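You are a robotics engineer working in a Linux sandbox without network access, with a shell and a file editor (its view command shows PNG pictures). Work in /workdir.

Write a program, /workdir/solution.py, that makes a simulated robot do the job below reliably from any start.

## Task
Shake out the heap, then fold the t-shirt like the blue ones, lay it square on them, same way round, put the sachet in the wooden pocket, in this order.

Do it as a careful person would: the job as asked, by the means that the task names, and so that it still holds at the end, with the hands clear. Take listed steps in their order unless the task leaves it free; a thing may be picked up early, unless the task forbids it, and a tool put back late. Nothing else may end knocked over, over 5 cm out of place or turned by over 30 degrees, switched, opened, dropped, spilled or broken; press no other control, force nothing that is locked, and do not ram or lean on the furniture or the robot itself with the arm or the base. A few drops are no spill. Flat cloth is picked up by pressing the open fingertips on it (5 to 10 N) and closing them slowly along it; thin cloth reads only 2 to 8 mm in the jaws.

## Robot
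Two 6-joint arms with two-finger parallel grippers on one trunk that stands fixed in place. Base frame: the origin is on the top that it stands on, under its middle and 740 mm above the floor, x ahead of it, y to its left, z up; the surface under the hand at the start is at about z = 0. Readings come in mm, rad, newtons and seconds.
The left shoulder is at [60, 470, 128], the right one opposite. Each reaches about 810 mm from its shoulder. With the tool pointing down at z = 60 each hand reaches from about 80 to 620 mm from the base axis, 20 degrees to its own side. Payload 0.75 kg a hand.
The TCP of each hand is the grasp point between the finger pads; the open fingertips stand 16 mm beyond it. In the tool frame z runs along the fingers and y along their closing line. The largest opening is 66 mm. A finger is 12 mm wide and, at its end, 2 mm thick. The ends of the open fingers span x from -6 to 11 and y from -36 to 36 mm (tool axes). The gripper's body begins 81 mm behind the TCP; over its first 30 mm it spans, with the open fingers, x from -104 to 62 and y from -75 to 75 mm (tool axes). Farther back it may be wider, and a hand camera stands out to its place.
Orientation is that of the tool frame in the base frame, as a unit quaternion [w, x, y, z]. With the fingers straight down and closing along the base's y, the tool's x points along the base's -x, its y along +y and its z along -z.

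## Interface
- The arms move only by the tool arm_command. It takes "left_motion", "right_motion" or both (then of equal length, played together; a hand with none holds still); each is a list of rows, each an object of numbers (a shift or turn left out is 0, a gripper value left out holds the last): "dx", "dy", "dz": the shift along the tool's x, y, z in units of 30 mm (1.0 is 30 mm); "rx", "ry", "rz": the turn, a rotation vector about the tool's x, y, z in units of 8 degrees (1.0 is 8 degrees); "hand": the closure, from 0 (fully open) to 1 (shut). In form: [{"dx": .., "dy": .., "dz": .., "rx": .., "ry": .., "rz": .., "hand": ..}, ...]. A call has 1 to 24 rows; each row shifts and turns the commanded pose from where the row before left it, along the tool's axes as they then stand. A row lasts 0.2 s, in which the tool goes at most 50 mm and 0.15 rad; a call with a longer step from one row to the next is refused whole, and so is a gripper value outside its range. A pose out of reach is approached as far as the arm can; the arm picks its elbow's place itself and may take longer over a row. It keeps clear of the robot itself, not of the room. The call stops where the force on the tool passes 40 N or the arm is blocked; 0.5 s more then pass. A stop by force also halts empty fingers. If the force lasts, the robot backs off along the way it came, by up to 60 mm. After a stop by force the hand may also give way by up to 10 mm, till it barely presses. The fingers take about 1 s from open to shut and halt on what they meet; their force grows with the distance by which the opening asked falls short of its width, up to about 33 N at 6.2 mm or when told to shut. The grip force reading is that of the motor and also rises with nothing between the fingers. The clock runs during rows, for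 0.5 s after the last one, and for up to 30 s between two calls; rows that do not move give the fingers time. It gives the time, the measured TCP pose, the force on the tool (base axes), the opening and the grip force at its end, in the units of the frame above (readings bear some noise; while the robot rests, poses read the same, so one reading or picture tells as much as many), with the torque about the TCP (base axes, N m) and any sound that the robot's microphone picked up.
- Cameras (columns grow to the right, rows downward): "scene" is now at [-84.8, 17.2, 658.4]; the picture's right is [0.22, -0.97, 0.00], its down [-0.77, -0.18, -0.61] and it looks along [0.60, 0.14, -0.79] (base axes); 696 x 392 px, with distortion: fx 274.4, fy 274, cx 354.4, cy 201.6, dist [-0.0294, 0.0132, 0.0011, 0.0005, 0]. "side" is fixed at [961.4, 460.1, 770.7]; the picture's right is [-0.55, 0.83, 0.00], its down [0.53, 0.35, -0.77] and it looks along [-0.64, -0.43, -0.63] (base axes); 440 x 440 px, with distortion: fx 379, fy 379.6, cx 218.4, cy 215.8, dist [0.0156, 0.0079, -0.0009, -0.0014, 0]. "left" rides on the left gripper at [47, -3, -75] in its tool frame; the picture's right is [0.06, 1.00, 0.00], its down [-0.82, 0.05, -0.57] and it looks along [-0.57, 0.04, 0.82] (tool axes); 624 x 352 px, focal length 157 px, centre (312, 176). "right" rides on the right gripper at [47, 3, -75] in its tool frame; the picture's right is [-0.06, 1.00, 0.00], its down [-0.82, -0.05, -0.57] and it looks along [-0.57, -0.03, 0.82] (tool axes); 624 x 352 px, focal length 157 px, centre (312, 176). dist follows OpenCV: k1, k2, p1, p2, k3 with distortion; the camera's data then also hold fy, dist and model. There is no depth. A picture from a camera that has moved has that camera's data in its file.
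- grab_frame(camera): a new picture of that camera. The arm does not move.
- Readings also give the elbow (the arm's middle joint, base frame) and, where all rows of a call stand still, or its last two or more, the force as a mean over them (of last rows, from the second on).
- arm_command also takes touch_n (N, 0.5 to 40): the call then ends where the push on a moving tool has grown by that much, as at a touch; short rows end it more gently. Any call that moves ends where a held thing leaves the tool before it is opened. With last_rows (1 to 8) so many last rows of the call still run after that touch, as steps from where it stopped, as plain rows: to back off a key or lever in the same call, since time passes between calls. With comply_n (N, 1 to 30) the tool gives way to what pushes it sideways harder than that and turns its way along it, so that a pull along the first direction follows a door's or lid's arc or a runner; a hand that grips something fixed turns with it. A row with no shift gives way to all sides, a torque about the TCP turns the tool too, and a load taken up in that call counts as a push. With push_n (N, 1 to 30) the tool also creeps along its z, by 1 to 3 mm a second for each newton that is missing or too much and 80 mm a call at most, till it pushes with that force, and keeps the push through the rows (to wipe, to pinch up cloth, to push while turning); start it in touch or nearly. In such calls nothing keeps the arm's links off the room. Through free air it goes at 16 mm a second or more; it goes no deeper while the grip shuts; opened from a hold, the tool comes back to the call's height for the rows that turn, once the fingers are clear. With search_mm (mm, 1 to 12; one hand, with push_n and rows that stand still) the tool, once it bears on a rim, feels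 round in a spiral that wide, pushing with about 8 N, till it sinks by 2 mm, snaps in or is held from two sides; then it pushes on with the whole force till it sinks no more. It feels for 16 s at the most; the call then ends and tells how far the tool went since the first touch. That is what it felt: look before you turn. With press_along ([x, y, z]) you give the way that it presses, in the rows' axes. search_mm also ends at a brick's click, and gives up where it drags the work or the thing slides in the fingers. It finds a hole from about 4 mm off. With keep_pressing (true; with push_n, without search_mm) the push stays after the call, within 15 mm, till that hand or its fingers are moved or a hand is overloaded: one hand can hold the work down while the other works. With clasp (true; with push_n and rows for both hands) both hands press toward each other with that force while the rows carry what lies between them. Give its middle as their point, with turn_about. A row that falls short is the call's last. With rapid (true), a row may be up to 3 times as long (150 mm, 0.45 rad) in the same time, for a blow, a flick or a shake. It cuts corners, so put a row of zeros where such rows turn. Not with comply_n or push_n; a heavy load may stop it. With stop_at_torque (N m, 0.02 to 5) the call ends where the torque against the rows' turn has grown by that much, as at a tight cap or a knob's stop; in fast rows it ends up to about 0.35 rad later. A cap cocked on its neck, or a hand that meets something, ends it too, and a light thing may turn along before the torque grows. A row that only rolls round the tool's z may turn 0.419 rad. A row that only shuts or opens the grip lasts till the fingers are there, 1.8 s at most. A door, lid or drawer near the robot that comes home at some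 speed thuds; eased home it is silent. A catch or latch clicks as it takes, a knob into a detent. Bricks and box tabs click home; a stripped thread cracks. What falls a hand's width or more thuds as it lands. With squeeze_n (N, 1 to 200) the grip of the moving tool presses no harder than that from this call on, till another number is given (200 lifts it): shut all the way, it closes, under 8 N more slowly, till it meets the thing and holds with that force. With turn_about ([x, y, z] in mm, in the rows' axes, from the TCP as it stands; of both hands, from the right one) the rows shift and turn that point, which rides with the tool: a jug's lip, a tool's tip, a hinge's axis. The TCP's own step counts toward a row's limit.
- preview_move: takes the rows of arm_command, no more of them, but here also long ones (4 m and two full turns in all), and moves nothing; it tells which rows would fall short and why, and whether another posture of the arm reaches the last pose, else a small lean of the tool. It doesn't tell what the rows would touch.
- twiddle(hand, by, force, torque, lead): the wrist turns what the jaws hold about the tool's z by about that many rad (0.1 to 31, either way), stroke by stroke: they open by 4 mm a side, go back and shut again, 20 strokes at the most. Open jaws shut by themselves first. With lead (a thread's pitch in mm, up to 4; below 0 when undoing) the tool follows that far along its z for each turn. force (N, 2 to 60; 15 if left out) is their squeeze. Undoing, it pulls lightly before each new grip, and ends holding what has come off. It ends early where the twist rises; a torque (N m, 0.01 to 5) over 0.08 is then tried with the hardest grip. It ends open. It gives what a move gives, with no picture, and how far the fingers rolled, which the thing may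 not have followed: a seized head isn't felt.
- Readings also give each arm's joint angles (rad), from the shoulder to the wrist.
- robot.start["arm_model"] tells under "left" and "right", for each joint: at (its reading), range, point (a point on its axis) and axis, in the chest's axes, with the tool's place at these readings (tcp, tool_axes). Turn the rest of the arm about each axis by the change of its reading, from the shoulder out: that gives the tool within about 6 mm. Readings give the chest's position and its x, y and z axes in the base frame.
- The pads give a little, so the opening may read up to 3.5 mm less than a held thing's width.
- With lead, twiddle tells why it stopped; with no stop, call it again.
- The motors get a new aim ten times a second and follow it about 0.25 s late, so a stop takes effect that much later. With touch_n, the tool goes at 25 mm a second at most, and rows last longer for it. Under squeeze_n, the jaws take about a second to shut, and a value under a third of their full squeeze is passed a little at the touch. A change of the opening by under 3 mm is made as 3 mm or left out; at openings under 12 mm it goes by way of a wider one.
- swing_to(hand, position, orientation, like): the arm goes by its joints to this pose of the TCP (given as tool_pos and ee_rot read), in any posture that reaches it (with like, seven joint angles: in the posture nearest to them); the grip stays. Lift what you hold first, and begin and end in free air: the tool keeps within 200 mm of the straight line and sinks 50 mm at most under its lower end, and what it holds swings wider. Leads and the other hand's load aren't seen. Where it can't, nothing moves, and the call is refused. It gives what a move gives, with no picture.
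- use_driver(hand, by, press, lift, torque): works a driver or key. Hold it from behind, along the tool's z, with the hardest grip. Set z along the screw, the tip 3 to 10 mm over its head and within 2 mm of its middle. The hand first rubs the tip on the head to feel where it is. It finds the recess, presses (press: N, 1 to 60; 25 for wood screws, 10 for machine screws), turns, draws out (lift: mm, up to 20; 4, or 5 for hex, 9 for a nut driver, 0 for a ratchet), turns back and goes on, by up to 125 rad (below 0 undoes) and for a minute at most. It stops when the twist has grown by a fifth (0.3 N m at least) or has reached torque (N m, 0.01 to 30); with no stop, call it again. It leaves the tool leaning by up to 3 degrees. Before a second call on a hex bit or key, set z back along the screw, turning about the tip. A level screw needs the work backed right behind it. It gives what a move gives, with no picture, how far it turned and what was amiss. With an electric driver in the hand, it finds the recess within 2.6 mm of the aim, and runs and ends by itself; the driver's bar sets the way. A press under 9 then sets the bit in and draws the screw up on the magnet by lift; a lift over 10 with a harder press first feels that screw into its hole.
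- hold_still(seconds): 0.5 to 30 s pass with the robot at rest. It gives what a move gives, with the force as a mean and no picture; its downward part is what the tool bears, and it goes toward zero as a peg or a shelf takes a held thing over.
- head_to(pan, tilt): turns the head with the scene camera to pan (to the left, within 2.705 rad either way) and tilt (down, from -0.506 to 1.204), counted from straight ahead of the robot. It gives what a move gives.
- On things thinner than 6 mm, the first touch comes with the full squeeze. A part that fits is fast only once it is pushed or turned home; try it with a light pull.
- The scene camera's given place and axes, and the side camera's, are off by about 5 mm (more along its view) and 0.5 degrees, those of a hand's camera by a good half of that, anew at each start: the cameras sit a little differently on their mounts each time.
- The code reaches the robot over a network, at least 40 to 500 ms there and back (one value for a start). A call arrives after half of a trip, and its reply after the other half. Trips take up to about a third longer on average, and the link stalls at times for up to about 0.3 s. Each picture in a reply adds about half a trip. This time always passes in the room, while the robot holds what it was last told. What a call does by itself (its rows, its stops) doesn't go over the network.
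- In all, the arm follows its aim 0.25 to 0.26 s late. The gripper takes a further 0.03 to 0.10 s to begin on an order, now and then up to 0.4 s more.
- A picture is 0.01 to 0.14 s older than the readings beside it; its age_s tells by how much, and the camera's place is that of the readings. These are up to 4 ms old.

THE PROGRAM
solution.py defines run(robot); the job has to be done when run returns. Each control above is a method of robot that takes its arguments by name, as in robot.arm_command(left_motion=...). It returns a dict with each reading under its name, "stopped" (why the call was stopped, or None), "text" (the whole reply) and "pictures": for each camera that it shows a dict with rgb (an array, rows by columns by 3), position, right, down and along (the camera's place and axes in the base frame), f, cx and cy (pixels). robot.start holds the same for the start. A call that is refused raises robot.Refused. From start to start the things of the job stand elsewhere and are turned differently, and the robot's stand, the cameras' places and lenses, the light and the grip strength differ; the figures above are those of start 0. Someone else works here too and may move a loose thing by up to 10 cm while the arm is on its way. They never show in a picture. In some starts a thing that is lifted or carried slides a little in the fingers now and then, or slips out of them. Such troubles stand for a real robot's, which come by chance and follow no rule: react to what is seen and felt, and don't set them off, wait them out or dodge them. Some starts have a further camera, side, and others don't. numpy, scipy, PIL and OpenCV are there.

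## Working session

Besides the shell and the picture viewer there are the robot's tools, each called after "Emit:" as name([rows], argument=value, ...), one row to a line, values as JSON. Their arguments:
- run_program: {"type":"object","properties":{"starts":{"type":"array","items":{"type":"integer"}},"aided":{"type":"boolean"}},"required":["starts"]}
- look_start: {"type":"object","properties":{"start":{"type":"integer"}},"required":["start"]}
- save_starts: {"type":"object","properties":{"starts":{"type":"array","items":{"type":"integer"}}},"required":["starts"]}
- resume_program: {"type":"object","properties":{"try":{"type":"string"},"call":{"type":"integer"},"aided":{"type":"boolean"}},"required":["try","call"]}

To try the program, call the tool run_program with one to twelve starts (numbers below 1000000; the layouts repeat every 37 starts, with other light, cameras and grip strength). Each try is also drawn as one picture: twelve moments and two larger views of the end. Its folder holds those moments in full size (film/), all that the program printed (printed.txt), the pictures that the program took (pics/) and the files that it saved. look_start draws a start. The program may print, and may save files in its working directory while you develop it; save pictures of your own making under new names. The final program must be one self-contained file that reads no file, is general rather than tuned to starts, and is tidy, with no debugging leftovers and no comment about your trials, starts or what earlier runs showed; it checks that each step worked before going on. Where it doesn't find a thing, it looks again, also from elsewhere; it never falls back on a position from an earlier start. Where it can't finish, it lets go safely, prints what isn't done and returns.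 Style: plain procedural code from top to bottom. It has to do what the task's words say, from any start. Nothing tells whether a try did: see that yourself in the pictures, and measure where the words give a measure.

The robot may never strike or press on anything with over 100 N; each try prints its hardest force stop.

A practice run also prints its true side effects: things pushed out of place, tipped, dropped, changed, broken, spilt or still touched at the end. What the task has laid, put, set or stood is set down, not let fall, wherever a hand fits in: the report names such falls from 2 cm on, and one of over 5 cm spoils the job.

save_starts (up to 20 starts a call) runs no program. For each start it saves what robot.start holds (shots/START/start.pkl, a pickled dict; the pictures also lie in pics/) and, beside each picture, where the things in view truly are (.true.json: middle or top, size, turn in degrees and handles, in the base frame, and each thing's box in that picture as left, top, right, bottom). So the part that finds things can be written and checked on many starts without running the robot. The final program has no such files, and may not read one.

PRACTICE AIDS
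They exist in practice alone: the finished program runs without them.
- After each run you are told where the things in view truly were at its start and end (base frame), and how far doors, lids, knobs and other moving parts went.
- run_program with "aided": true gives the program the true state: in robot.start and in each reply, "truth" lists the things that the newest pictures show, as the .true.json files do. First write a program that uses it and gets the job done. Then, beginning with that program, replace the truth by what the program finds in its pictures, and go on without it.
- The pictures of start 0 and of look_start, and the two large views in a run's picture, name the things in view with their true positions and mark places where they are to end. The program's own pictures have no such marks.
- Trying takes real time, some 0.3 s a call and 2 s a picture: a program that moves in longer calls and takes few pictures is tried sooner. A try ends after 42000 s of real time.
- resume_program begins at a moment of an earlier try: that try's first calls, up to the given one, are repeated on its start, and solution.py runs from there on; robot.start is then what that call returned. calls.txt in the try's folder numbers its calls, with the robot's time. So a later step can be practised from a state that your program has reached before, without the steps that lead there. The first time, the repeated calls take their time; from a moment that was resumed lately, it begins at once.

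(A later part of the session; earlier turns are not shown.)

View /workdir/view/m.png

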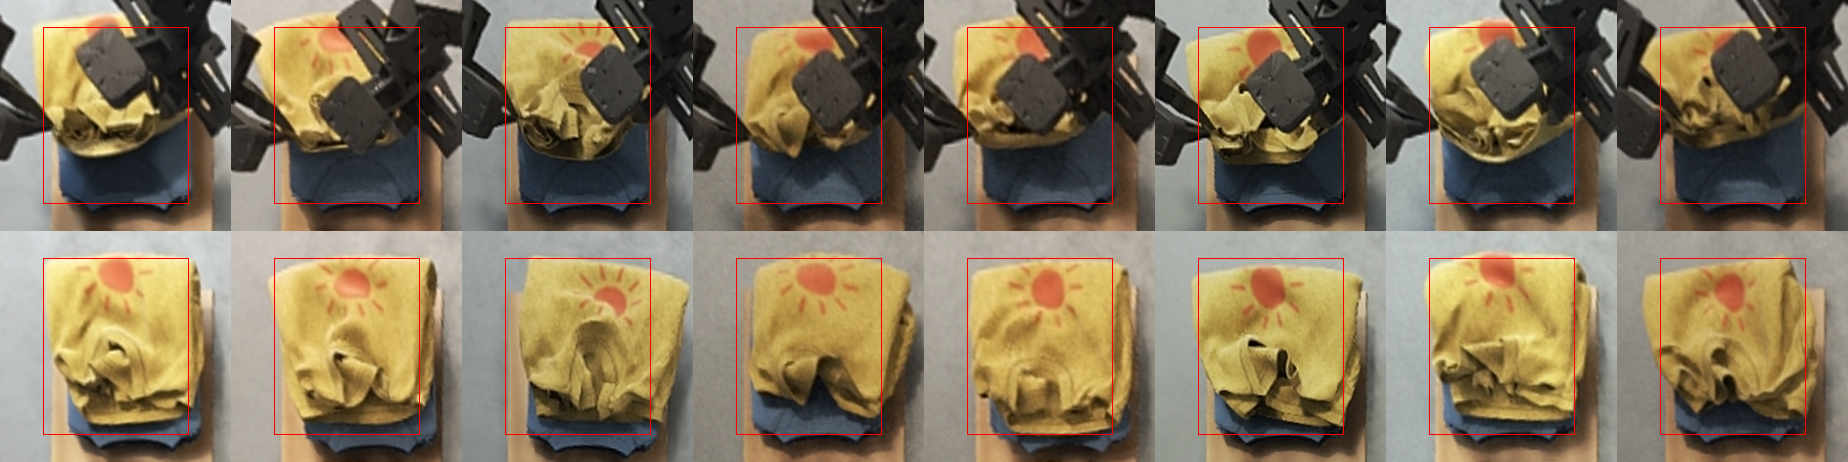

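```bash
cd /workdir && wc -l src/*.py && cat src/a_head.py
```

```text
  328 src/a_head.py
  409 src/b_vision.py
  739 src/c_steps.py
   16 src/x_exp.py
   46 src/z_dev.py
    2 src/z_var.py
 1540 total
"""Shake out a t-shirt, fold it, lay it on its pile and put the sachet in the wooden pocket.

Both hands spread the heap, take the shirt by its hem, shake it and lay it out front down. They fold in its sides and
fold the hem onto the shoulders. Only one arm reaches the pile, so the board under it is slid nearer while both hands
turn the folded shirt over onto the pile, and is then slid back. The sachet comes last.

Lengths are in mm and headings in degrees. A frame is (x, y, heading) on the table; in it, u runs along the heading
and v to its left. A hand's place is that of its fingertips. A step that fails raises RuntimeError with the reason.
"""
from contextlib import suppress

import cv2
import numpy as np
from numpy.linalg import norm
from scipy import ndimage, optimize
from scipy.spatial.transform import Rotation

HANDS = ('left', 'right')
SIDE = {'left': 1, 'right': -1}
SHOULDER = {'left': np.array([60., 470., 128.]), 'right': np.array([60., -470., 128.])}
UPPER_ARM, FOREARM, WRIST_TO_TIP, TCP_TO_TIP = 305.9, 300., 216., 16.
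FULL_OPENING = 66.
FAST = 95.                                  # mm a row, in free air

SHIRT_WIDTH = 316.
PILE = np.array([229., 189.])
PILE_TOP = 50.
BOARD = np.array([340., 230.])
BOARD_TOP, POCKET_FLOOR = 6., 8.
BOARD_MIDDLE, PILE_MIDDLE = 129., 177.      # how far these lie beyond the middle of the pocket

HEM_GRIP = 15., 18., 72.                    # grips on corners: how far in from the end and the side, and how slanting
SHOULDER_GRIP = 31., 19., 40.
PACKET_GRIP = 34., 28., 60.
SHOULDER_PITCH, SHOULDER_ARC, SHOULDER_LAND = 7., 160., 14.
PACKET_PITCH, PACKET_FOLLOW = 12., 0.35
LAY_YAW, LAY_PITCH, LAY_HEIGHT, LAY_SWEEP = 48., 26., 20., 22.      # the hands as they set it on the pile
WAIST_LINE, CUFF_LINE, HANG_LEAN, STRETCH = 86., 79., 25., 8.
CUFF = np.array([300., 232.])               # where a cuff is on the flat shirt, from the middle of the hem

CELL = 2.                                   # the grid on which the table is seen from above
ORIGIN = np.array([-100., -700.])
GRID = np.stack(np.meshgrid(np.arange(-100, 880, CELL), np.arange(-700, 700, CELL)), -1)

S = {}                                      # the robot, its newest readings, its orders and what it has learnt


# Geometry

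def vec(*values):
    return np.array(values, float)


def unit(v):
    return v / max(norm(v), 1e-9)


def perp(v):
    return vec(-v[1], v[0])


def along(degrees):
    return vec(np.cos(np.radians(degrees)), np.sin(np.radians(degrees)))


def heading(v):
    return float(np.degrees(np.arctan2(v[1], v[0])))


def on_level(xy, z):
    xy = np.asarray(xy, float)[..., :2]
    return np.concatenate([xy, np.full(xy.shape[:-1] + (1,), float(z))], -1)


def place(points, frame):
    """Points given in a frame, on the table."""
    points = np.asarray(points, float)
    return frame[:2] + points[..., :1] * along(frame[2]) + points[..., 1:2] * perp(along(frame[2]))


def to_frame(points, frame):
    return (points[..., :2] - frame[:2]) @ np.column_stack([along(frame[2]), perp(along(frame[2]))])


def spot(frame, hand, u, v):
    """The point u along a frame and v out to this hand's side of it."""
    return place((u, v * SIDE[hand]), frame)


def outward(frame, hand):
    return perp(along(frame[2])) * SIDE[hand]


def rotation(vector):
    return Rotation.from_rotvec(vector).as_matrix()


def turn_from(a, b):
    return Rotation.from_matrix(a.T @ b).as_rotvec()


def blend(a, b, share):
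    return a @ rotation(share * turn_from(a, b))


def tipped(R, toward, degrees):
    """The orientation R with its fingers swung toward a heading."""
    return rotation(on_level(perp(along(toward)), 0) * -np.radians(degrees)) @ R


def facing(head, tilt=0.):
    """A hand whose fingers close across that heading and lean that far toward it."""
    return tipped(np.column_stack([on_level(-along(head), 0), on_level(perp(along(head)), 0), (0, 0, -1)]), head, tilt)


# What the arms reach

def bearing(hand, p):
    return heading(p[:2] - SHOULDER[hand][:2])


def distance(hand, p):
    return norm(p[..., :2] - SHOULDER[hand][:2], axis=-1)


def joints(hand, p, R):
    """The joint angles with the elbow up, or None if the arm is too short."""
    wrist = p - WRIST_TO_TIP * R[:, 2] - SHOULDER[hand]
    bend = (wrist @ wrist - UPPER_ARM ** 2 - FOREARM ** 2) / (2 * UPPER_ARM * FOREARM)
    if abs(bend) > 1:
        return None
    pan, elbow = np.arctan2(wrist[1], wrist[0]), np.arccos(bend)
    lean = np.arctan2(norm(wrist[:2]), wrist[2]) - np.arctan2(FOREARM * np.sin(elbow), UPPER_ARM + FOREARM * bend)
    M = (rotation((0, 0, pan)) @ rotation((0, lean + elbow, 0))).T @ R
    return vec(pan, lean - 0.197, elbow + 0.197, np.arctan2(M[1, 2], M[0, 2]), np.arccos(np.clip(M[2, 2], -1, 1)),
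               np.arctan2(M[2, 1], -M[2, 0]))


def reaches(hand, p, R):
    q = joints(hand, p, R)
    return q is not None and (q[1:] > (-1.7, 0.72, -2.8, 0.15, -2.95)).all() \
        and (q[1:] < (1.17, 2.9, 2.8, 2.12, 2.95)).all()


def leaning(hand, points, head, wish=0, pitch=(0, 0), most=56):
    """A hand with that heading, tilted as nearly as wished as lets it reach all the points."""
    for tilt in sorted(range(0, most + 1, 2), key=lambda tilt: max(tilt - wish, 3 * (wish - tilt))):
        R = tipped(facing(head, tilt), *pitch)
        if all(reaches(hand, p, R) for p in points):
            break
    else: log('   no reach', hand, np.round(points))  #dev
    return R


def laying(hand, frame, yaw, tilt, pitch):
    """A hand that holds a near corner of cloth which lies along the frame."""
    return tipped(facing(frame[2] - (90 + yaw) * SIDE[hand], tilt), frame[2] - yaw * SIDE[hand], pitch)


def point(xy, z, R, closed=None, pace=None):
    """A waypoint; without a closure the fingers stay as they are."""
    return on_level(xy, z), R, closed, pace


def way(hand, xy, z, R, closed=None, pace=None):
    """A waypoint, tilted away from the shoulder or even drawn toward it if the arm needs that."""
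    outwards = bearing(hand, xy)
    poses = ((on_level(xy[:2] - nearer * along(outwards), z), tipped(R, outwards, tilt))
             for nearer in range(0, 60, 6) for tilt in range(0, 80, 2))
    return *next((pose for pose in poses if reaches(hand, *pose)), (on_level(xy, z), R)), closed, pace


def aloft(hand, xy, z, tilt):
    """A waypoint with the hand pointing away from its shoulder."""
    return point(xy, z, leaning(hand, [on_level(xy, z)], bearing(hand, xy), tilt, most=88))


def raised(hand, z, pace=None):
    p, R = S['aim'][hand]
    return way(hand, p, max(p[2], z), R, None, pace)


def parked(hand, x=200, y=420):
    return point((x, y * SIDE[hand]), 265, facing(-25 * SIDE[hand], 20), None, FAST)


# Moving

def measured(hand):
    w, x, y, z = S['reading'][hand + '_ee_rot']
    R = Rotation.from_quat([x, y, z, w]).as_matrix()
    return S['reading'][hand + '_tool_pos'] + TCP_TO_TIP * R[:, 2], R


def aim(hand):
    return S['aim'][hand][0]


def lag(hand):
    """Where the soft arm has got to, less where it was sent."""
    return measured(hand)[0] - aim(hand)


def force(hand):
    return vec(*S['reading'][hand + '_force'])


def opening(hand):
    return S['reading'][hand + '_gripper_width']


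def holds(hand):
    return S['closed'][hand] == 1 and opening(hand) > 0.35


def closure(mm):
    return float(np.clip(1 - mm / FULL_OPENING, 0, 1))


def rows_for(hand, path):
    """The rows that lead a hand through a list of (place, orientation, closure), and whether they are rapid."""
    rows, rapid = [], False
    for p, R, closed in path:
        p0, R0 = S['aim'][hand]
        shift, turn = R0.T @ (p - p0 - TCP_TO_TIP * (R - R0)[:, 2]), turn_from(R0, R)
        rapid = rapid or norm(shift) > 49.5 or norm(turn) > 0.148
        values = *shift / 30, *np.degrees(turn) / 8, closed
        rows.append(dict(zip(('dx', 'dy', 'dz', 'rx', 'ry', 'rz', 'hand'), map(float, values))))
        S['aim'][hand], S['closed'][hand] = (p, R), closed
    return rows, rapid


def play(paths):
    """Play the hands' paths together; gives the reason if they were cut short."""
    count = max(map(len, paths.values()))
    for first in range(0, count, 24):
        call = {}
        for hand, path in paths.items():
            call[hand + '_motion'], rapid = rows_for(hand, (path + path[-1:] * count)[first:min(first + 24, count)])
            if rapid:
                call['rapid'] = True
            if S['told'][hand] != S['squeeze']:
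                call['squeeze_n'] = S['told'][hand] = S['squeeze']
        S['reading'] = S['robot'].arm_command(**call)
        short = [line for line in S['reading']['text'].splitlines() if 'out of reach' in line]
        if S['reading']['stopped'] or short:
            S['aim'].update({hand: measured(hand) for hand in paths})
            log('   STOPPED', S['reading']['time_s'], S['reading']['stopped'], short)  #dev
            return S['reading']['stopped'] or short[0]
    return None


def wrist_turn(hand, a, b):
    """The turn from waypoint a to b, the long way round where the short one passes the wrist's stop."""
    turn, qa, qb = turn_from(a[1], b[1]), joints(hand, *a[:2]), joints(hand, *b[:2])
    if qa is not None and qb is not None and abs(turn[2]) > 1 and abs(qb[5] - qa[5] - turn[2]) > 4:
        return turn * (1 - 2 * np.pi / norm(turn))
    return turn


def route(ways, pace=45., spin=0.14):
    """Cut equally long lists of waypoints into rows, so that the hands pass them together."""
    now = {hand: (*S['aim'][hand], S['closed'][hand]) for hand in ways}
    paths = {hand: [] for hand in ways}
    for leg in zip(*ways.values()):
        step = min(goal[3] or pace for goal in leg)
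        goals = {hand: (p, R, now[hand][2] if closed is None else closed) for hand, (p, R, closed, _) in zip(ways, leg)}
        [log('   unreachable?', h, np.round(g[0]), joints(h, *g[:2])) for h, g in goals.items() if not reaches(h, *g[:2])]  #dev
        turns = {hand: wrist_turn(hand, now[hand], goals[hand]) for hand in ways}
        count = int(np.ceil(max(1, *(norm(goals[hand][0] - now[hand][0]) / step for hand in ways),
                                *(norm(turn) / spin / max(1, step / 50) for turn in turns.values()))))
        for hand, (p, _, closed) in goals.items():
            p0, R0, _ = now[hand]
            paths[hand] += [(p0 + (p - p0) * k, R0 @ rotation(turns[hand] * k), closed)
                            for k in np.arange(1, count + 1) / count]
        now = goals
    return paths


def insist(trouble):
    if trouble:
        raise RuntimeError(trouble)


def go(ways, pace=45., spin=0.14):
    insist(play(route(ways, pace, spin)))


def carry(ways, pace=45.):
    """Move hands that hold something, and check that they still do."""
    go(ways, pace)
    insist(not all(map(holds, ways)) and 'a hand lost what it held')


def set_fingers(hands, closed, rows=1):
    play({hand: [(*S['aim'][hand], k) for k in np.linspace(S['closed'][hand], closed, rows + 1)[1:]] for hand in hands})


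def park(hands, *where):
    """Take open hands up and out of the picture."""
    for _ in range(3):
        if not play(route({hand: [raised(hand, 150, FAST), parked(hand, *where)] for hand in hands})):
            return


def let_go(hands, width=24, sweep=None, stay_near=False):
    """Open the fingers, draw them out of the cloth by sweep, and park."""
    first, ways = {}, {}
    for hand in hands:
        p, R = S['aim'][hand]
        first[hand] = [(p, R, closure(max(14, opening(hand) + 8) if sweep else width))]
        q = p[:2] + (sweep[hand] if sweep else 0)
        ways[hand] = [way(hand, q, p[2] + 8, R, closure(width), 14), way(hand, q, p[2] + 45, R, None, 30)]
        if not stay_near:
            ways[hand] += [way(hand, q - 25 * along(bearing(hand, q)), max(125, p[2] + 60), R, None, FAST),
                           parked(hand)]
    if play({hand: first[hand] + rest for hand, rest in route(ways).items()}):
        park(hands)


def shake(times):
    paths = {}
    for hand in HANDS:
        p, R = S['aim'][hand]
        paths[hand] = ([(p - (0, 0, 80), R, 1.)] * 2 + [(p, R, 1.)] * 2) * times
    insist(play(paths))
```

```bash
cd /workdir && cat src/b_vision.py
```

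```text
# Pictures, seen from above

def picture(camera):
    return S['robot'].grab_frame(camera=camera)['pictures'][camera]


def project(cam, points):
    d = points - cam['position']
    depth = d @ cam['along']
    x, y = d @ cam['right'] / depth, d @ cam['down'] / depth
    k1, k2, p1, p2, k3 = cam.get('dist', [0] * 5)
    r2 = x * x + y * y
    gain = 1 + r2 * (k1 + r2 * (k2 + r2 * k3))
    u = cam['cx'] + cam['f'] * (x * gain + 2 * p1 * x * y + p2 * (r2 + 2 * x * x))
    v = cam['cy'] + cam.get('fy', cam['f']) * (y * gain + p1 * (r2 + 2 * y * y) + 2 * p2 * x * y)
    return np.where((depth > 0.3 * norm(d, axis=-1))[..., None], np.stack([u, v], -1), -9).astype(np.float32)


def plan_view(cam, z):
    rgb = cv2.GaussianBlur(cam['rgb'].astype(np.float32), (0, 0), 0.6)
    return cv2.remap(rgb, project(cam, on_level(GRID, z)), None, cv2.INTER_LINEAR)


def table_grey(cam):
    """The colour that this picture gives the grey table."""
    if 'grey' not in cam:
        rgb = plan_view(cam, 0)[(np.abs(GRID[..., 0] - 300) < 220) & (np.abs(GRID[..., 1]) < 520)]
        rgb = rgb[(rgb.min(1) > 45) & (rgb.max(1) < 1.35 * rgb.min(1))]
        enough = len(rgb) > 200
        cam['grey'] = np.median(rgb[rgb[:, 1] >= np.percentile(rgb[:, 1], 35)], 0) if enough else vec(150, 150, 145)
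    return cam['grey']


def sort_colours(cam, rgb):
    level = np.log(rgb / table_grey(cam) + 0.02)
    rg, gb, light = level[..., 0] - level[..., 1], level[..., 1] - level[..., 2], np.exp(level.max(-1))
    return {'yellow': (light > 0.16) & (gb > 0.24) & (gb > 2.15 * rg),
            'red': (light > 0.16) & (rg > 0.42) & (gb < 1.2 * rg),
            'purple': (light > 0.16) & (rg > 0.05) & (gb < -0.07) & (rg - gb > 0.17),
            'wood': (light > 0.3) & (rg > 0.07) & (gb > 0.08) & (gb <= 2.15 * rg),
            'blue': (light > 0.3) & (rg < -0.075) & (rg + gb < -0.17),
            'grey': (light > 0.33) & (np.abs(rg + 0.01) < 0.1) & (np.abs(gb) < 0.17),
            'seen': ~grown(light <= 0.03, 4)}


def colours(cam, z):
    """A mask on the grid for each colour, for things at the height z."""
    return sort_colours(cam, plan_view(cam, z))


def hand_picture(hand):
    """A picture from a hand's camera with its own fingers blacked out."""
    cam = picture(hand)
    row, column = np.indices(cam['rgb'].shape[:2])
    between = np.abs(column - cam['cx']) < 0.77 * opening(hand) - 9 + 0.25 * (row - 143)
    cam['rgb'] = np.maximum(cam['rgb'], 1) * ((row < 134) | (between & (row < 260)))[..., None]
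    return cam


# Masks on the grid

def cells(points):
    return (points[..., :2] - ORIGIN) / CELL


def sample(image, points):
    c = cells(points)
    return ndimage.map_coordinates(image.astype(np.float32), [c[..., 1], c[..., 0]], order=1)


def disc(mm):
    return cv2.getStructuringElement(cv2.MORPH_ELLIPSE, (2 * round(mm / CELL) + 1,) * 2)


def grown(mask, mm):
    return cv2.dilate(mask.astype(np.uint8), disc(mm)) > 0


def bridged(mask, mm):
    return cv2.morphologyEx(mask.astype(np.uint8), cv2.MORPH_CLOSE, disc(mm)) > 0


def solid_part(mask, mm):
    return cv2.morphologyEx(mask.astype(np.uint8), cv2.MORPH_OPEN, disc(mm)) > 0


def around(xy, mm):
    return norm(GRID - xy[:2], axis=-1) < mm


def clearance(mask):
    """The distance from the mask, below zero inside it."""
    outside, inside = ndimage.distance_transform_edt(~mask), ndimage.distance_transform_edt(mask)
    return (outside - inside + np.where(mask, 0.5, -0.5)) * CELL


def blob(mask, least_area, bridge=3):
    """The largest patch of the mask, or None if it is too small."""
    labels, count = ndimage.label(solid_part(bridged(mask, bridge), 4))
    sizes = np.bincount(labels.ravel())[1:]
    if count == 0 or sizes.max() * CELL ** 2 < least_area:
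        return None
    return ndimage.binary_fill_holes(labels == 1 + sizes.argmax())


def outline(mask, step=3.):
    """Evenly spaced points round the mask, anticlockwise."""
    contour = max(cv2.findContours(mask.astype(np.uint8), cv2.RETR_EXTERNAL, cv2.CHAIN_APPROX_NONE)[0], key=len)
    ring = contour[:, 0] * CELL + ORIGIN
    if cv2.contourArea(ring.astype(np.float32), True) < 0:
        ring = ring[::-1]
    ring = ndimage.gaussian_filter1d(ring, 1.2, axis=0, mode='wrap')
    ring = np.vstack([ring, ring[:1]])
    walked = np.r_[0, np.cumsum(norm(np.diff(ring, axis=0), axis=1))]
    return np.column_stack([np.interp(np.arange(0, walked[-1], step), walked, ring[:, k]) for k in (0, 1)])


def free_edge(mask, hidden, gap=7):
    """The points of an outline that do not border on what may hide more of the thing."""
    edge = outline(mask)
    return edge[sample(grown(hidden, gap), edge) < 0.5]


# Finding the table, the board, the pile and the sachet

def prism(corners, bottom, top):
    return np.array([(u, s * v, z) for u, v in corners for s in (-1, 1) for z in (bottom, top)], float)


def fit_solid(cam, edge, z, solid, guesses, spread=3.):
    """The frame in which a convex solid, as the camera draws it on level z, has that edge; and the error."""
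    eye = cam['position']

    def misfit(frame):
        drawn = eye[:2] + (place(solid, frame) - eye[:2]) * (z - eye[2]) / (solid[:, 2:] - eye[2])
        hull = drawn[cv2.convexHull(drawn.astype(np.float32), returnPoints=False)[:, 0]]
        sides = np.roll(hull, -1, 0) - hull
        normals = np.c_[sides[:, 1], -sides[:, 0]] / norm(sides, axis=1)[:, None]
        return (edge @ normals.T - (hull * normals).sum(1)).max(1)

    fits = [optimize.least_squares(misfit, guess, loss='cauchy', f_scale=spread, max_nfev=30) for guess in guesses]
    best = min(fits, key=lambda fit: fit.cost)
    return best.x, np.median(np.abs(best.fun))


def find_table(cam):
    c = colours(cam, 0)
    arms = (GRID[..., 0] < 240) & (np.abs(GRID[..., 1]) > 380)
    top = bridged((c['grey'] | c['yellow']) & ~arms, 4)
    main = blob(solid_part(top, 20), 100000)
    if main is None:
        return None
    pile = blob(c['blue'] & grown(main, 260), 15000)
    if pile is not None:
        main |= grown(pile, 110) & solid_part(top, 10) & (GRID[..., 0] < GRID[main][:, 0].max())
    hull = cv2.convexHull(cells(GRID[main]).round().astype(np.int32))
    return cv2.fillConvexPoly(np.zeros(main.shape, np.uint8), hull, 1) > 0


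def find_board(cam, near=None, top='blue'):
    """The board's frame: the middle of its pocket and the heading from there to the pile, whose top has that colour."""
    c = colours(cam, 4)
    wood = c['wood'] & c['seen'] & grown(S['table'], 6)
    if near is None:
        pile = blob(c[top] & grown(S['table'], 60), 15000)
        wood = None if pile is None else blob(wood & around(GRID[pile].mean(0), 300), 3500, 5)
        if wood is None:
            return None
        pocket = GRID[np.unravel_index(clearance(wood).argmin(), wood.shape)]
        near = vec(*pocket, heading(GRID[pile].mean(0) - pocket))
    else:
        wood = blob(wood & around(place((70, 0), near), 290), 3000, 5)
        if wood is None:
            return None
    edge = free_edge(wood, solid_part(c['blue'] | c['yellow'] | c['purple'], 5) | ~c['seen'])
    edge = edge[sample(grown(solid_part(c['grey'], 3), 10), edge) > 0.5]
    if len(edge) < 40:
        return None
    solid = prism([(BOARD_MIDDLE + s * BOARD[0] / 2, BOARD[1] / 2) for s in (-1, 1)], 0, BOARD_TOP)
    board, error = fit_solid(cam, edge, 4, solid, [near + (0, 0, turn) for turn in (-15, 0, 15)], 2.)
    return board if error < 3 and abs(board[2] - near[2]) < 40 else None


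def match_board(cam, near, side):
    """The frame close to near in which the board's edges, at the pocket and on one side, part wood from table."""
    rgb = cv2.GaussianBlur(cam['rgb'].astype(np.float32), (0, 0), 1.)
    warmth = np.log((rgb[..., 0] + 6) / (rgb[..., 2] + 6))
    seen = cv2.erode((cam['rgb'].max(-1) > 0).astype(np.uint8), np.ones((7, 7)))
    end = [(BOARD_MIDDLE - BOARD[0] / 2, s * v, -1, 0) for s in (-1, 1) for v in range(72, 112, 4)]
    flank = [(u, side * BOARD[1] / 2, 0, side) for u in range(-36, 64, 5)]
    marks, normals = np.hsplit(np.array(end + flank, float), 2)
    level = np.where(((to_frame(cam['position'], near) - marks) * normals).sum(1) > 0, 1., BOARD_TOP)
    shifts = np.stack(np.meshgrid(*[np.arange(-30, 31, 1.5)] * 2), -1).reshape(-1, 2)
    best = (-np.inf,)
    for turn in np.arange(-7.5, 8, 1.5):
        step, visible = 0, 1
        for depth in (-4.5, -1.5, 1.5, 4.5):
            points = shifts[:, None] + place(marks + depth * normals, near + (0, 0, turn))
            pixels = project(cam, np.dstack([points, np.broadcast_to(level, points.shape[:2])]))
            step = step - np.sign(depth) * cv2.remap(warmth, pixels, None, cv2.INTER_LINEAR) / 2
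            visible = visible * cv2.remap(seen, pixels, None, cv2.INTER_NEAREST)
        votes = np.tanh(step / 0.35) * visible
        score = votes.sum(1) - 0.002 * (shifts ** 2).sum(1) - 0.02 * turn ** 2
        i = score.argmax()
        if score[i] > best[0]:
            best = score[i], near + (*shifts[i], turn), min(votes[i, :len(end)].sum(), votes[i, len(end):].sum())
    return best[1] if best[2] > 3.5 else None


def find_pile(cam, board):
    """The pile's frame: its middle and the heading from its collars to its far end."""
    usual = vec(*place((PILE_MIDDLE, -2), board), board[2])
    c = colours(cam, 42)
    blue = blob(c['blue'] & around(usual, 230), 25000)
    if blue is None:
        return None
    solid = prism([(110, 78), (100, 89), (-88, 90), (-112, 48)], 40, 43)
    pile, error = fit_solid(cam, free_edge(blue, ~c['seen']), 42, solid, [usual])
    return pile if error < 4 and norm(pile[:2] - usual[:2]) > 20 else usual


def find_sachet(cam, room):
    c = colours(cam, 11)
    patch = blob(c['purple'] & c['seen'] & room, 700, 9)
    edge = [] if patch is None else free_edge(patch, ~c['seen'], 3)
    if len(edge) < 25:
        return None
    guesses = [vec(*GRID[patch].mean(0), turn) for turn in (0, 45, 90, 135)]
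    sachet, error = fit_solid(cam, edge, 11, prism([(-31, 20), (31, 20)], 4, 19), guesses)
    return sachet if error < 4 else None


# Finding and measuring the shirt

def find_shirt(cam, z=4):
    c = colours(cam, z)
    yellow = c['yellow'] & grown(S['table'], 10)
    return blob(yellow | (c['red'] & ~c['wood'] & grown(yellow, 8) & S['table']), 8000)


def shows_print(cam, shirt):
    return (solid_part(colours(cam, 6)['red'], 2) & ~grown(~shirt, 8)).sum() * CELL ** 2 > 250


def far_ends(cam, shirt):
    """The two ends of the heap, the left one first; lengths along the line of sight are partly its height."""
    edge = outline(shirt, 4.)
    sight = unit(edge.mean(0) - cam['position'][:2])
    d = edge[:, None] - edge
    length = np.hypot(0.8 * d @ sight, d @ perp(sight)) * (d[..., 1] > 0.7 * np.abs(d[..., 0]))
    return edge[list(np.unravel_index(length.argmax(), length.shape))]


def corners(edge, arm=11):
    back, ahead = np.roll(edge, arm, 0) - edge, np.roll(edge, -arm, 0) - edge
    angle = np.degrees(np.arctan2(ahead[:, 0] * back[:, 1] - ahead[:, 1] * back[:, 0], (ahead * back).sum(1))) % 360
    return np.flatnonzero((angle == ndimage.minimum_filter1d(angle, arm, mode='wrap')) & (angle < 140))


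def find_hem(shirt):
    """The misfit and the two corners of what looks most like the hem; the shirt lies left of the way between them."""
    edge = outline(shirt)
    found, best, steps = corners(edge), (np.inf, None), np.arange(5, 45)
    for i in found:
        for j in found:
            width, count = norm(edge[j] - edge[i]), (j - i) % len(edge)
            if not 215 < width < 350 or 3 * count > 1.45 * width:
                continue
            across = unit(edge[j] - edge[i])
            bow = np.abs((np.roll(edge, -i, 0)[:count] - edge[i]) @ perp(across)).mean()
            lean = sum(np.abs((edge[(k + sign * steps) % len(edge)] - edge[k]) @ across).mean()
                       for k, sign in ((i, -1), (j, 1)))
            misfit = abs(width - SHIRT_WIDTH + 4) / 20 + bow / 5 + lean / 16
            if misfit < best[0]:
                best = misfit, edge[[i, j]]
    return best


def half_outline(shirt, frame, hand):
    """The outline in a frame, with v counted toward this hand's side."""
    return to_frame(outline(shirt, 2.), frame) * (1, SIDE[hand])


def reach_at(edge, u):
    """How far out such an outline goes at u."""
    return edge[np.abs(edge[:, 0] - u) < 5, 1].max(initial=0)


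def side_line(edge, first, last):
    """Offset and slope of the outer edge between two values of u."""
    us = np.arange(first, last, 8.)
    vs = np.array([reach_at(edge, u) for u in us])
    return optimize.least_squares(lambda line: line[0] + line[1] * us - vs, [np.median(vs), 0], loss='soft_l1',
                                  f_scale=2., x_scale=[1, 0.01]).x


def centred(shirt, frame, first, last):
    """The frame moved onto the line midway between the shirt's sides, and the width there."""
    left, right = (side_line(half_outline(shirt, frame, hand), first, last) for hand in HANDS)
    offset, slope = (left - right) / 2
    width = (left + right) @ (1, (first + last) / 2)
    return vec(*place((0, offset), frame), frame[2] + np.degrees(np.arctan(slope))), width


def ends_at(shirt, frame, v, within):
    """Where the shirt begins and ends along the frame, in a band about v."""
    inside = to_frame(GRID[shirt], frame)
    us = inside[np.abs(inside[:, 1] - v) < within, 0]
    insist(len(us) == 0 and 'the t-shirt has left its place')
    return us.min(), us.max()


def flat_frame(shirt, hem):
    """The frame at the middle of the hem if the shirt lies flat and straight before the robot, else None."""
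    frame = vec(*hem.mean(0), heading(perp(hem[1] - hem[0])))
    for _ in range(2):
        frame, width = centred(shirt, frame, 25, 215)
    body = [(u, v) for u in range(15, 400, 6) for v in range(-140, 141, 7) if u < 400 - 0.4 * max(abs(v) - 55, 0)]
    covered = sample(shirt, place(body, frame)).mean()
    log('   frame', np.round(frame, 1), 'width', round(width), 'cover', round(float(covered), 3))  #dev
    in_reach = 70 < frame[0] < 200 and abs(frame[1]) < 160 and abs(frame[2]) < 20
    return frame if covered > 0.93 and 285 < width < 335 and in_reach else None


def folded_frame(shirt, near):
    """The frame at the middle of the folded shirt, headed about as near is, and half the shirt's length."""
    frame = centred(shirt, vec(*GRID[shirt].mean(0), near[2]), -70, 90)[0]
    first, last = ends_at(shirt, frame, 0, 70)
    return vec(*place(((first + last) / 2, 0), frame), frame[2]), (last - first) / 2


def off_pile(cam, pile, half):
    """How far the folded shirt lies off the pile, going by its far part, which the hands do not hide."""
    shirt = find_shirt(cam, PILE_TOP + 14)
    insist(shirt is None and 'the t-shirt has left its place')
    frame = centred(shirt, pile, -25, 92)[0]
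    far = np.mean([ends_at(shirt, frame, v, 10)[1] for v in (-55, 55)])
    return np.clip(vec(*place((far - half, 0), frame), frame[2]) - pile, (-35, -35, -10), (35, 35, 10))


def edge_along(c, p, out, span):
    """How far from p the yellow ends on the line along out, or None."""
    steps = np.arange(-span, span, 1.)
    line = p + steps[:, None] * out
    yellow, seen = (np.mean([sample(c[name], line + k * perp(out)) for k in (-4, 0, 4)], 0)
                    for name in ('yellow', 'seen'))
    score = np.cumsum((yellow - 0.5) * seen)
    i = score.argmax()
    return steps[i] if score[i] > 1.5 and score[i] - score[-1] > 1.5 else None


def match_shirt(hand, c, shirt, target):
    """Learn by how much this hand's camera puts the shirt, around target, off the scene camera's."""
    def window(image, middle, size):
        i, j = cells(middle).round().astype(int)
        return np.pad(image.astype(np.float32), size)[j:j + 2 * size + 1, i:i + 2 * size + 1]

    def squares(size):
        k = (np.arange(-size, size + 1, dtype=np.float32) * CELL) ** 2
        return k[:, None] + k

    size, leeway, expected = 55, 14, target + S['offset'][hand]
    weight = window(c['seen'], expected, size) * np.exp(-squares(size) / 5000)
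    yellow = window(c['yellow'], expected, size)
    miss = cv2.matchTemplate(window(shirt, target, size + leeway), weight * (1 - 2 * yellow), cv2.TM_CCORR)
    miss += (weight * yellow).sum()
    row, column = np.unravel_index((miss + 0.12 * squares(leeway)).argmin(), miss.shape)
    log('   match', hand, S['offset'][hand] - vec(column - leeway, row - leeway) * CELL, 'miss', round(float(miss[row, column] / weight.sum()), 3))  #dev
    insist(miss[row, column] > 0.15 * weight.sum() and 'the t-shirt is not where it was seen')
    S['offset'][hand] = S['offset'][hand] - vec(column - leeway, row - leeway) * CELL
    S['offsets'][hand].append(S['offset'][hand])


def usual_offset(hands=HANDS):
    """How far these hands have on average found things from where the scene camera puts them."""
    return np.mean([np.mean(S['offsets'][hand] or [vec(0, 0)], 0) for hand in hands], 0)


# Looking for things

def search(name, find):
    """The scene picture and what find makes of it; the head and the empty arms move until it shows the thing."""
    for view, arms in (((0, 1.0), None), ((0.4, 0.9), None), ((-0.4, 0.9), None), ((0, 0.85), (330, 560)),
                       ((0.4, 1.1), None), ((-0.4, 1.1), (260, 300))):
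        if arms:
            park(HANDS, *arms)
        if view != S['view']:
            S['view'], S['reading'] = view, S['robot'].head_to(pan=view[0], tilt=view[1])
        cam = picture('scene')
        found = find(cam)
        if found is not None:
            return cam, found
        log('   not found', name, view)  #dev
    raise RuntimeError(f'the {name} is not to be seen')


def look_at_shirt():
    return search('t-shirt', find_shirt)[1]


def look_at_board():
    def find(cam):
        boards = (find_board(cam, near, top) for near, top in ((S['board'], 'blue'), (None, 'blue'), (None, 'yellow')))
        return next((board for board in boards if board is not None), None)

    S['board'] = search('board', find)[1]
    return S['board']
```

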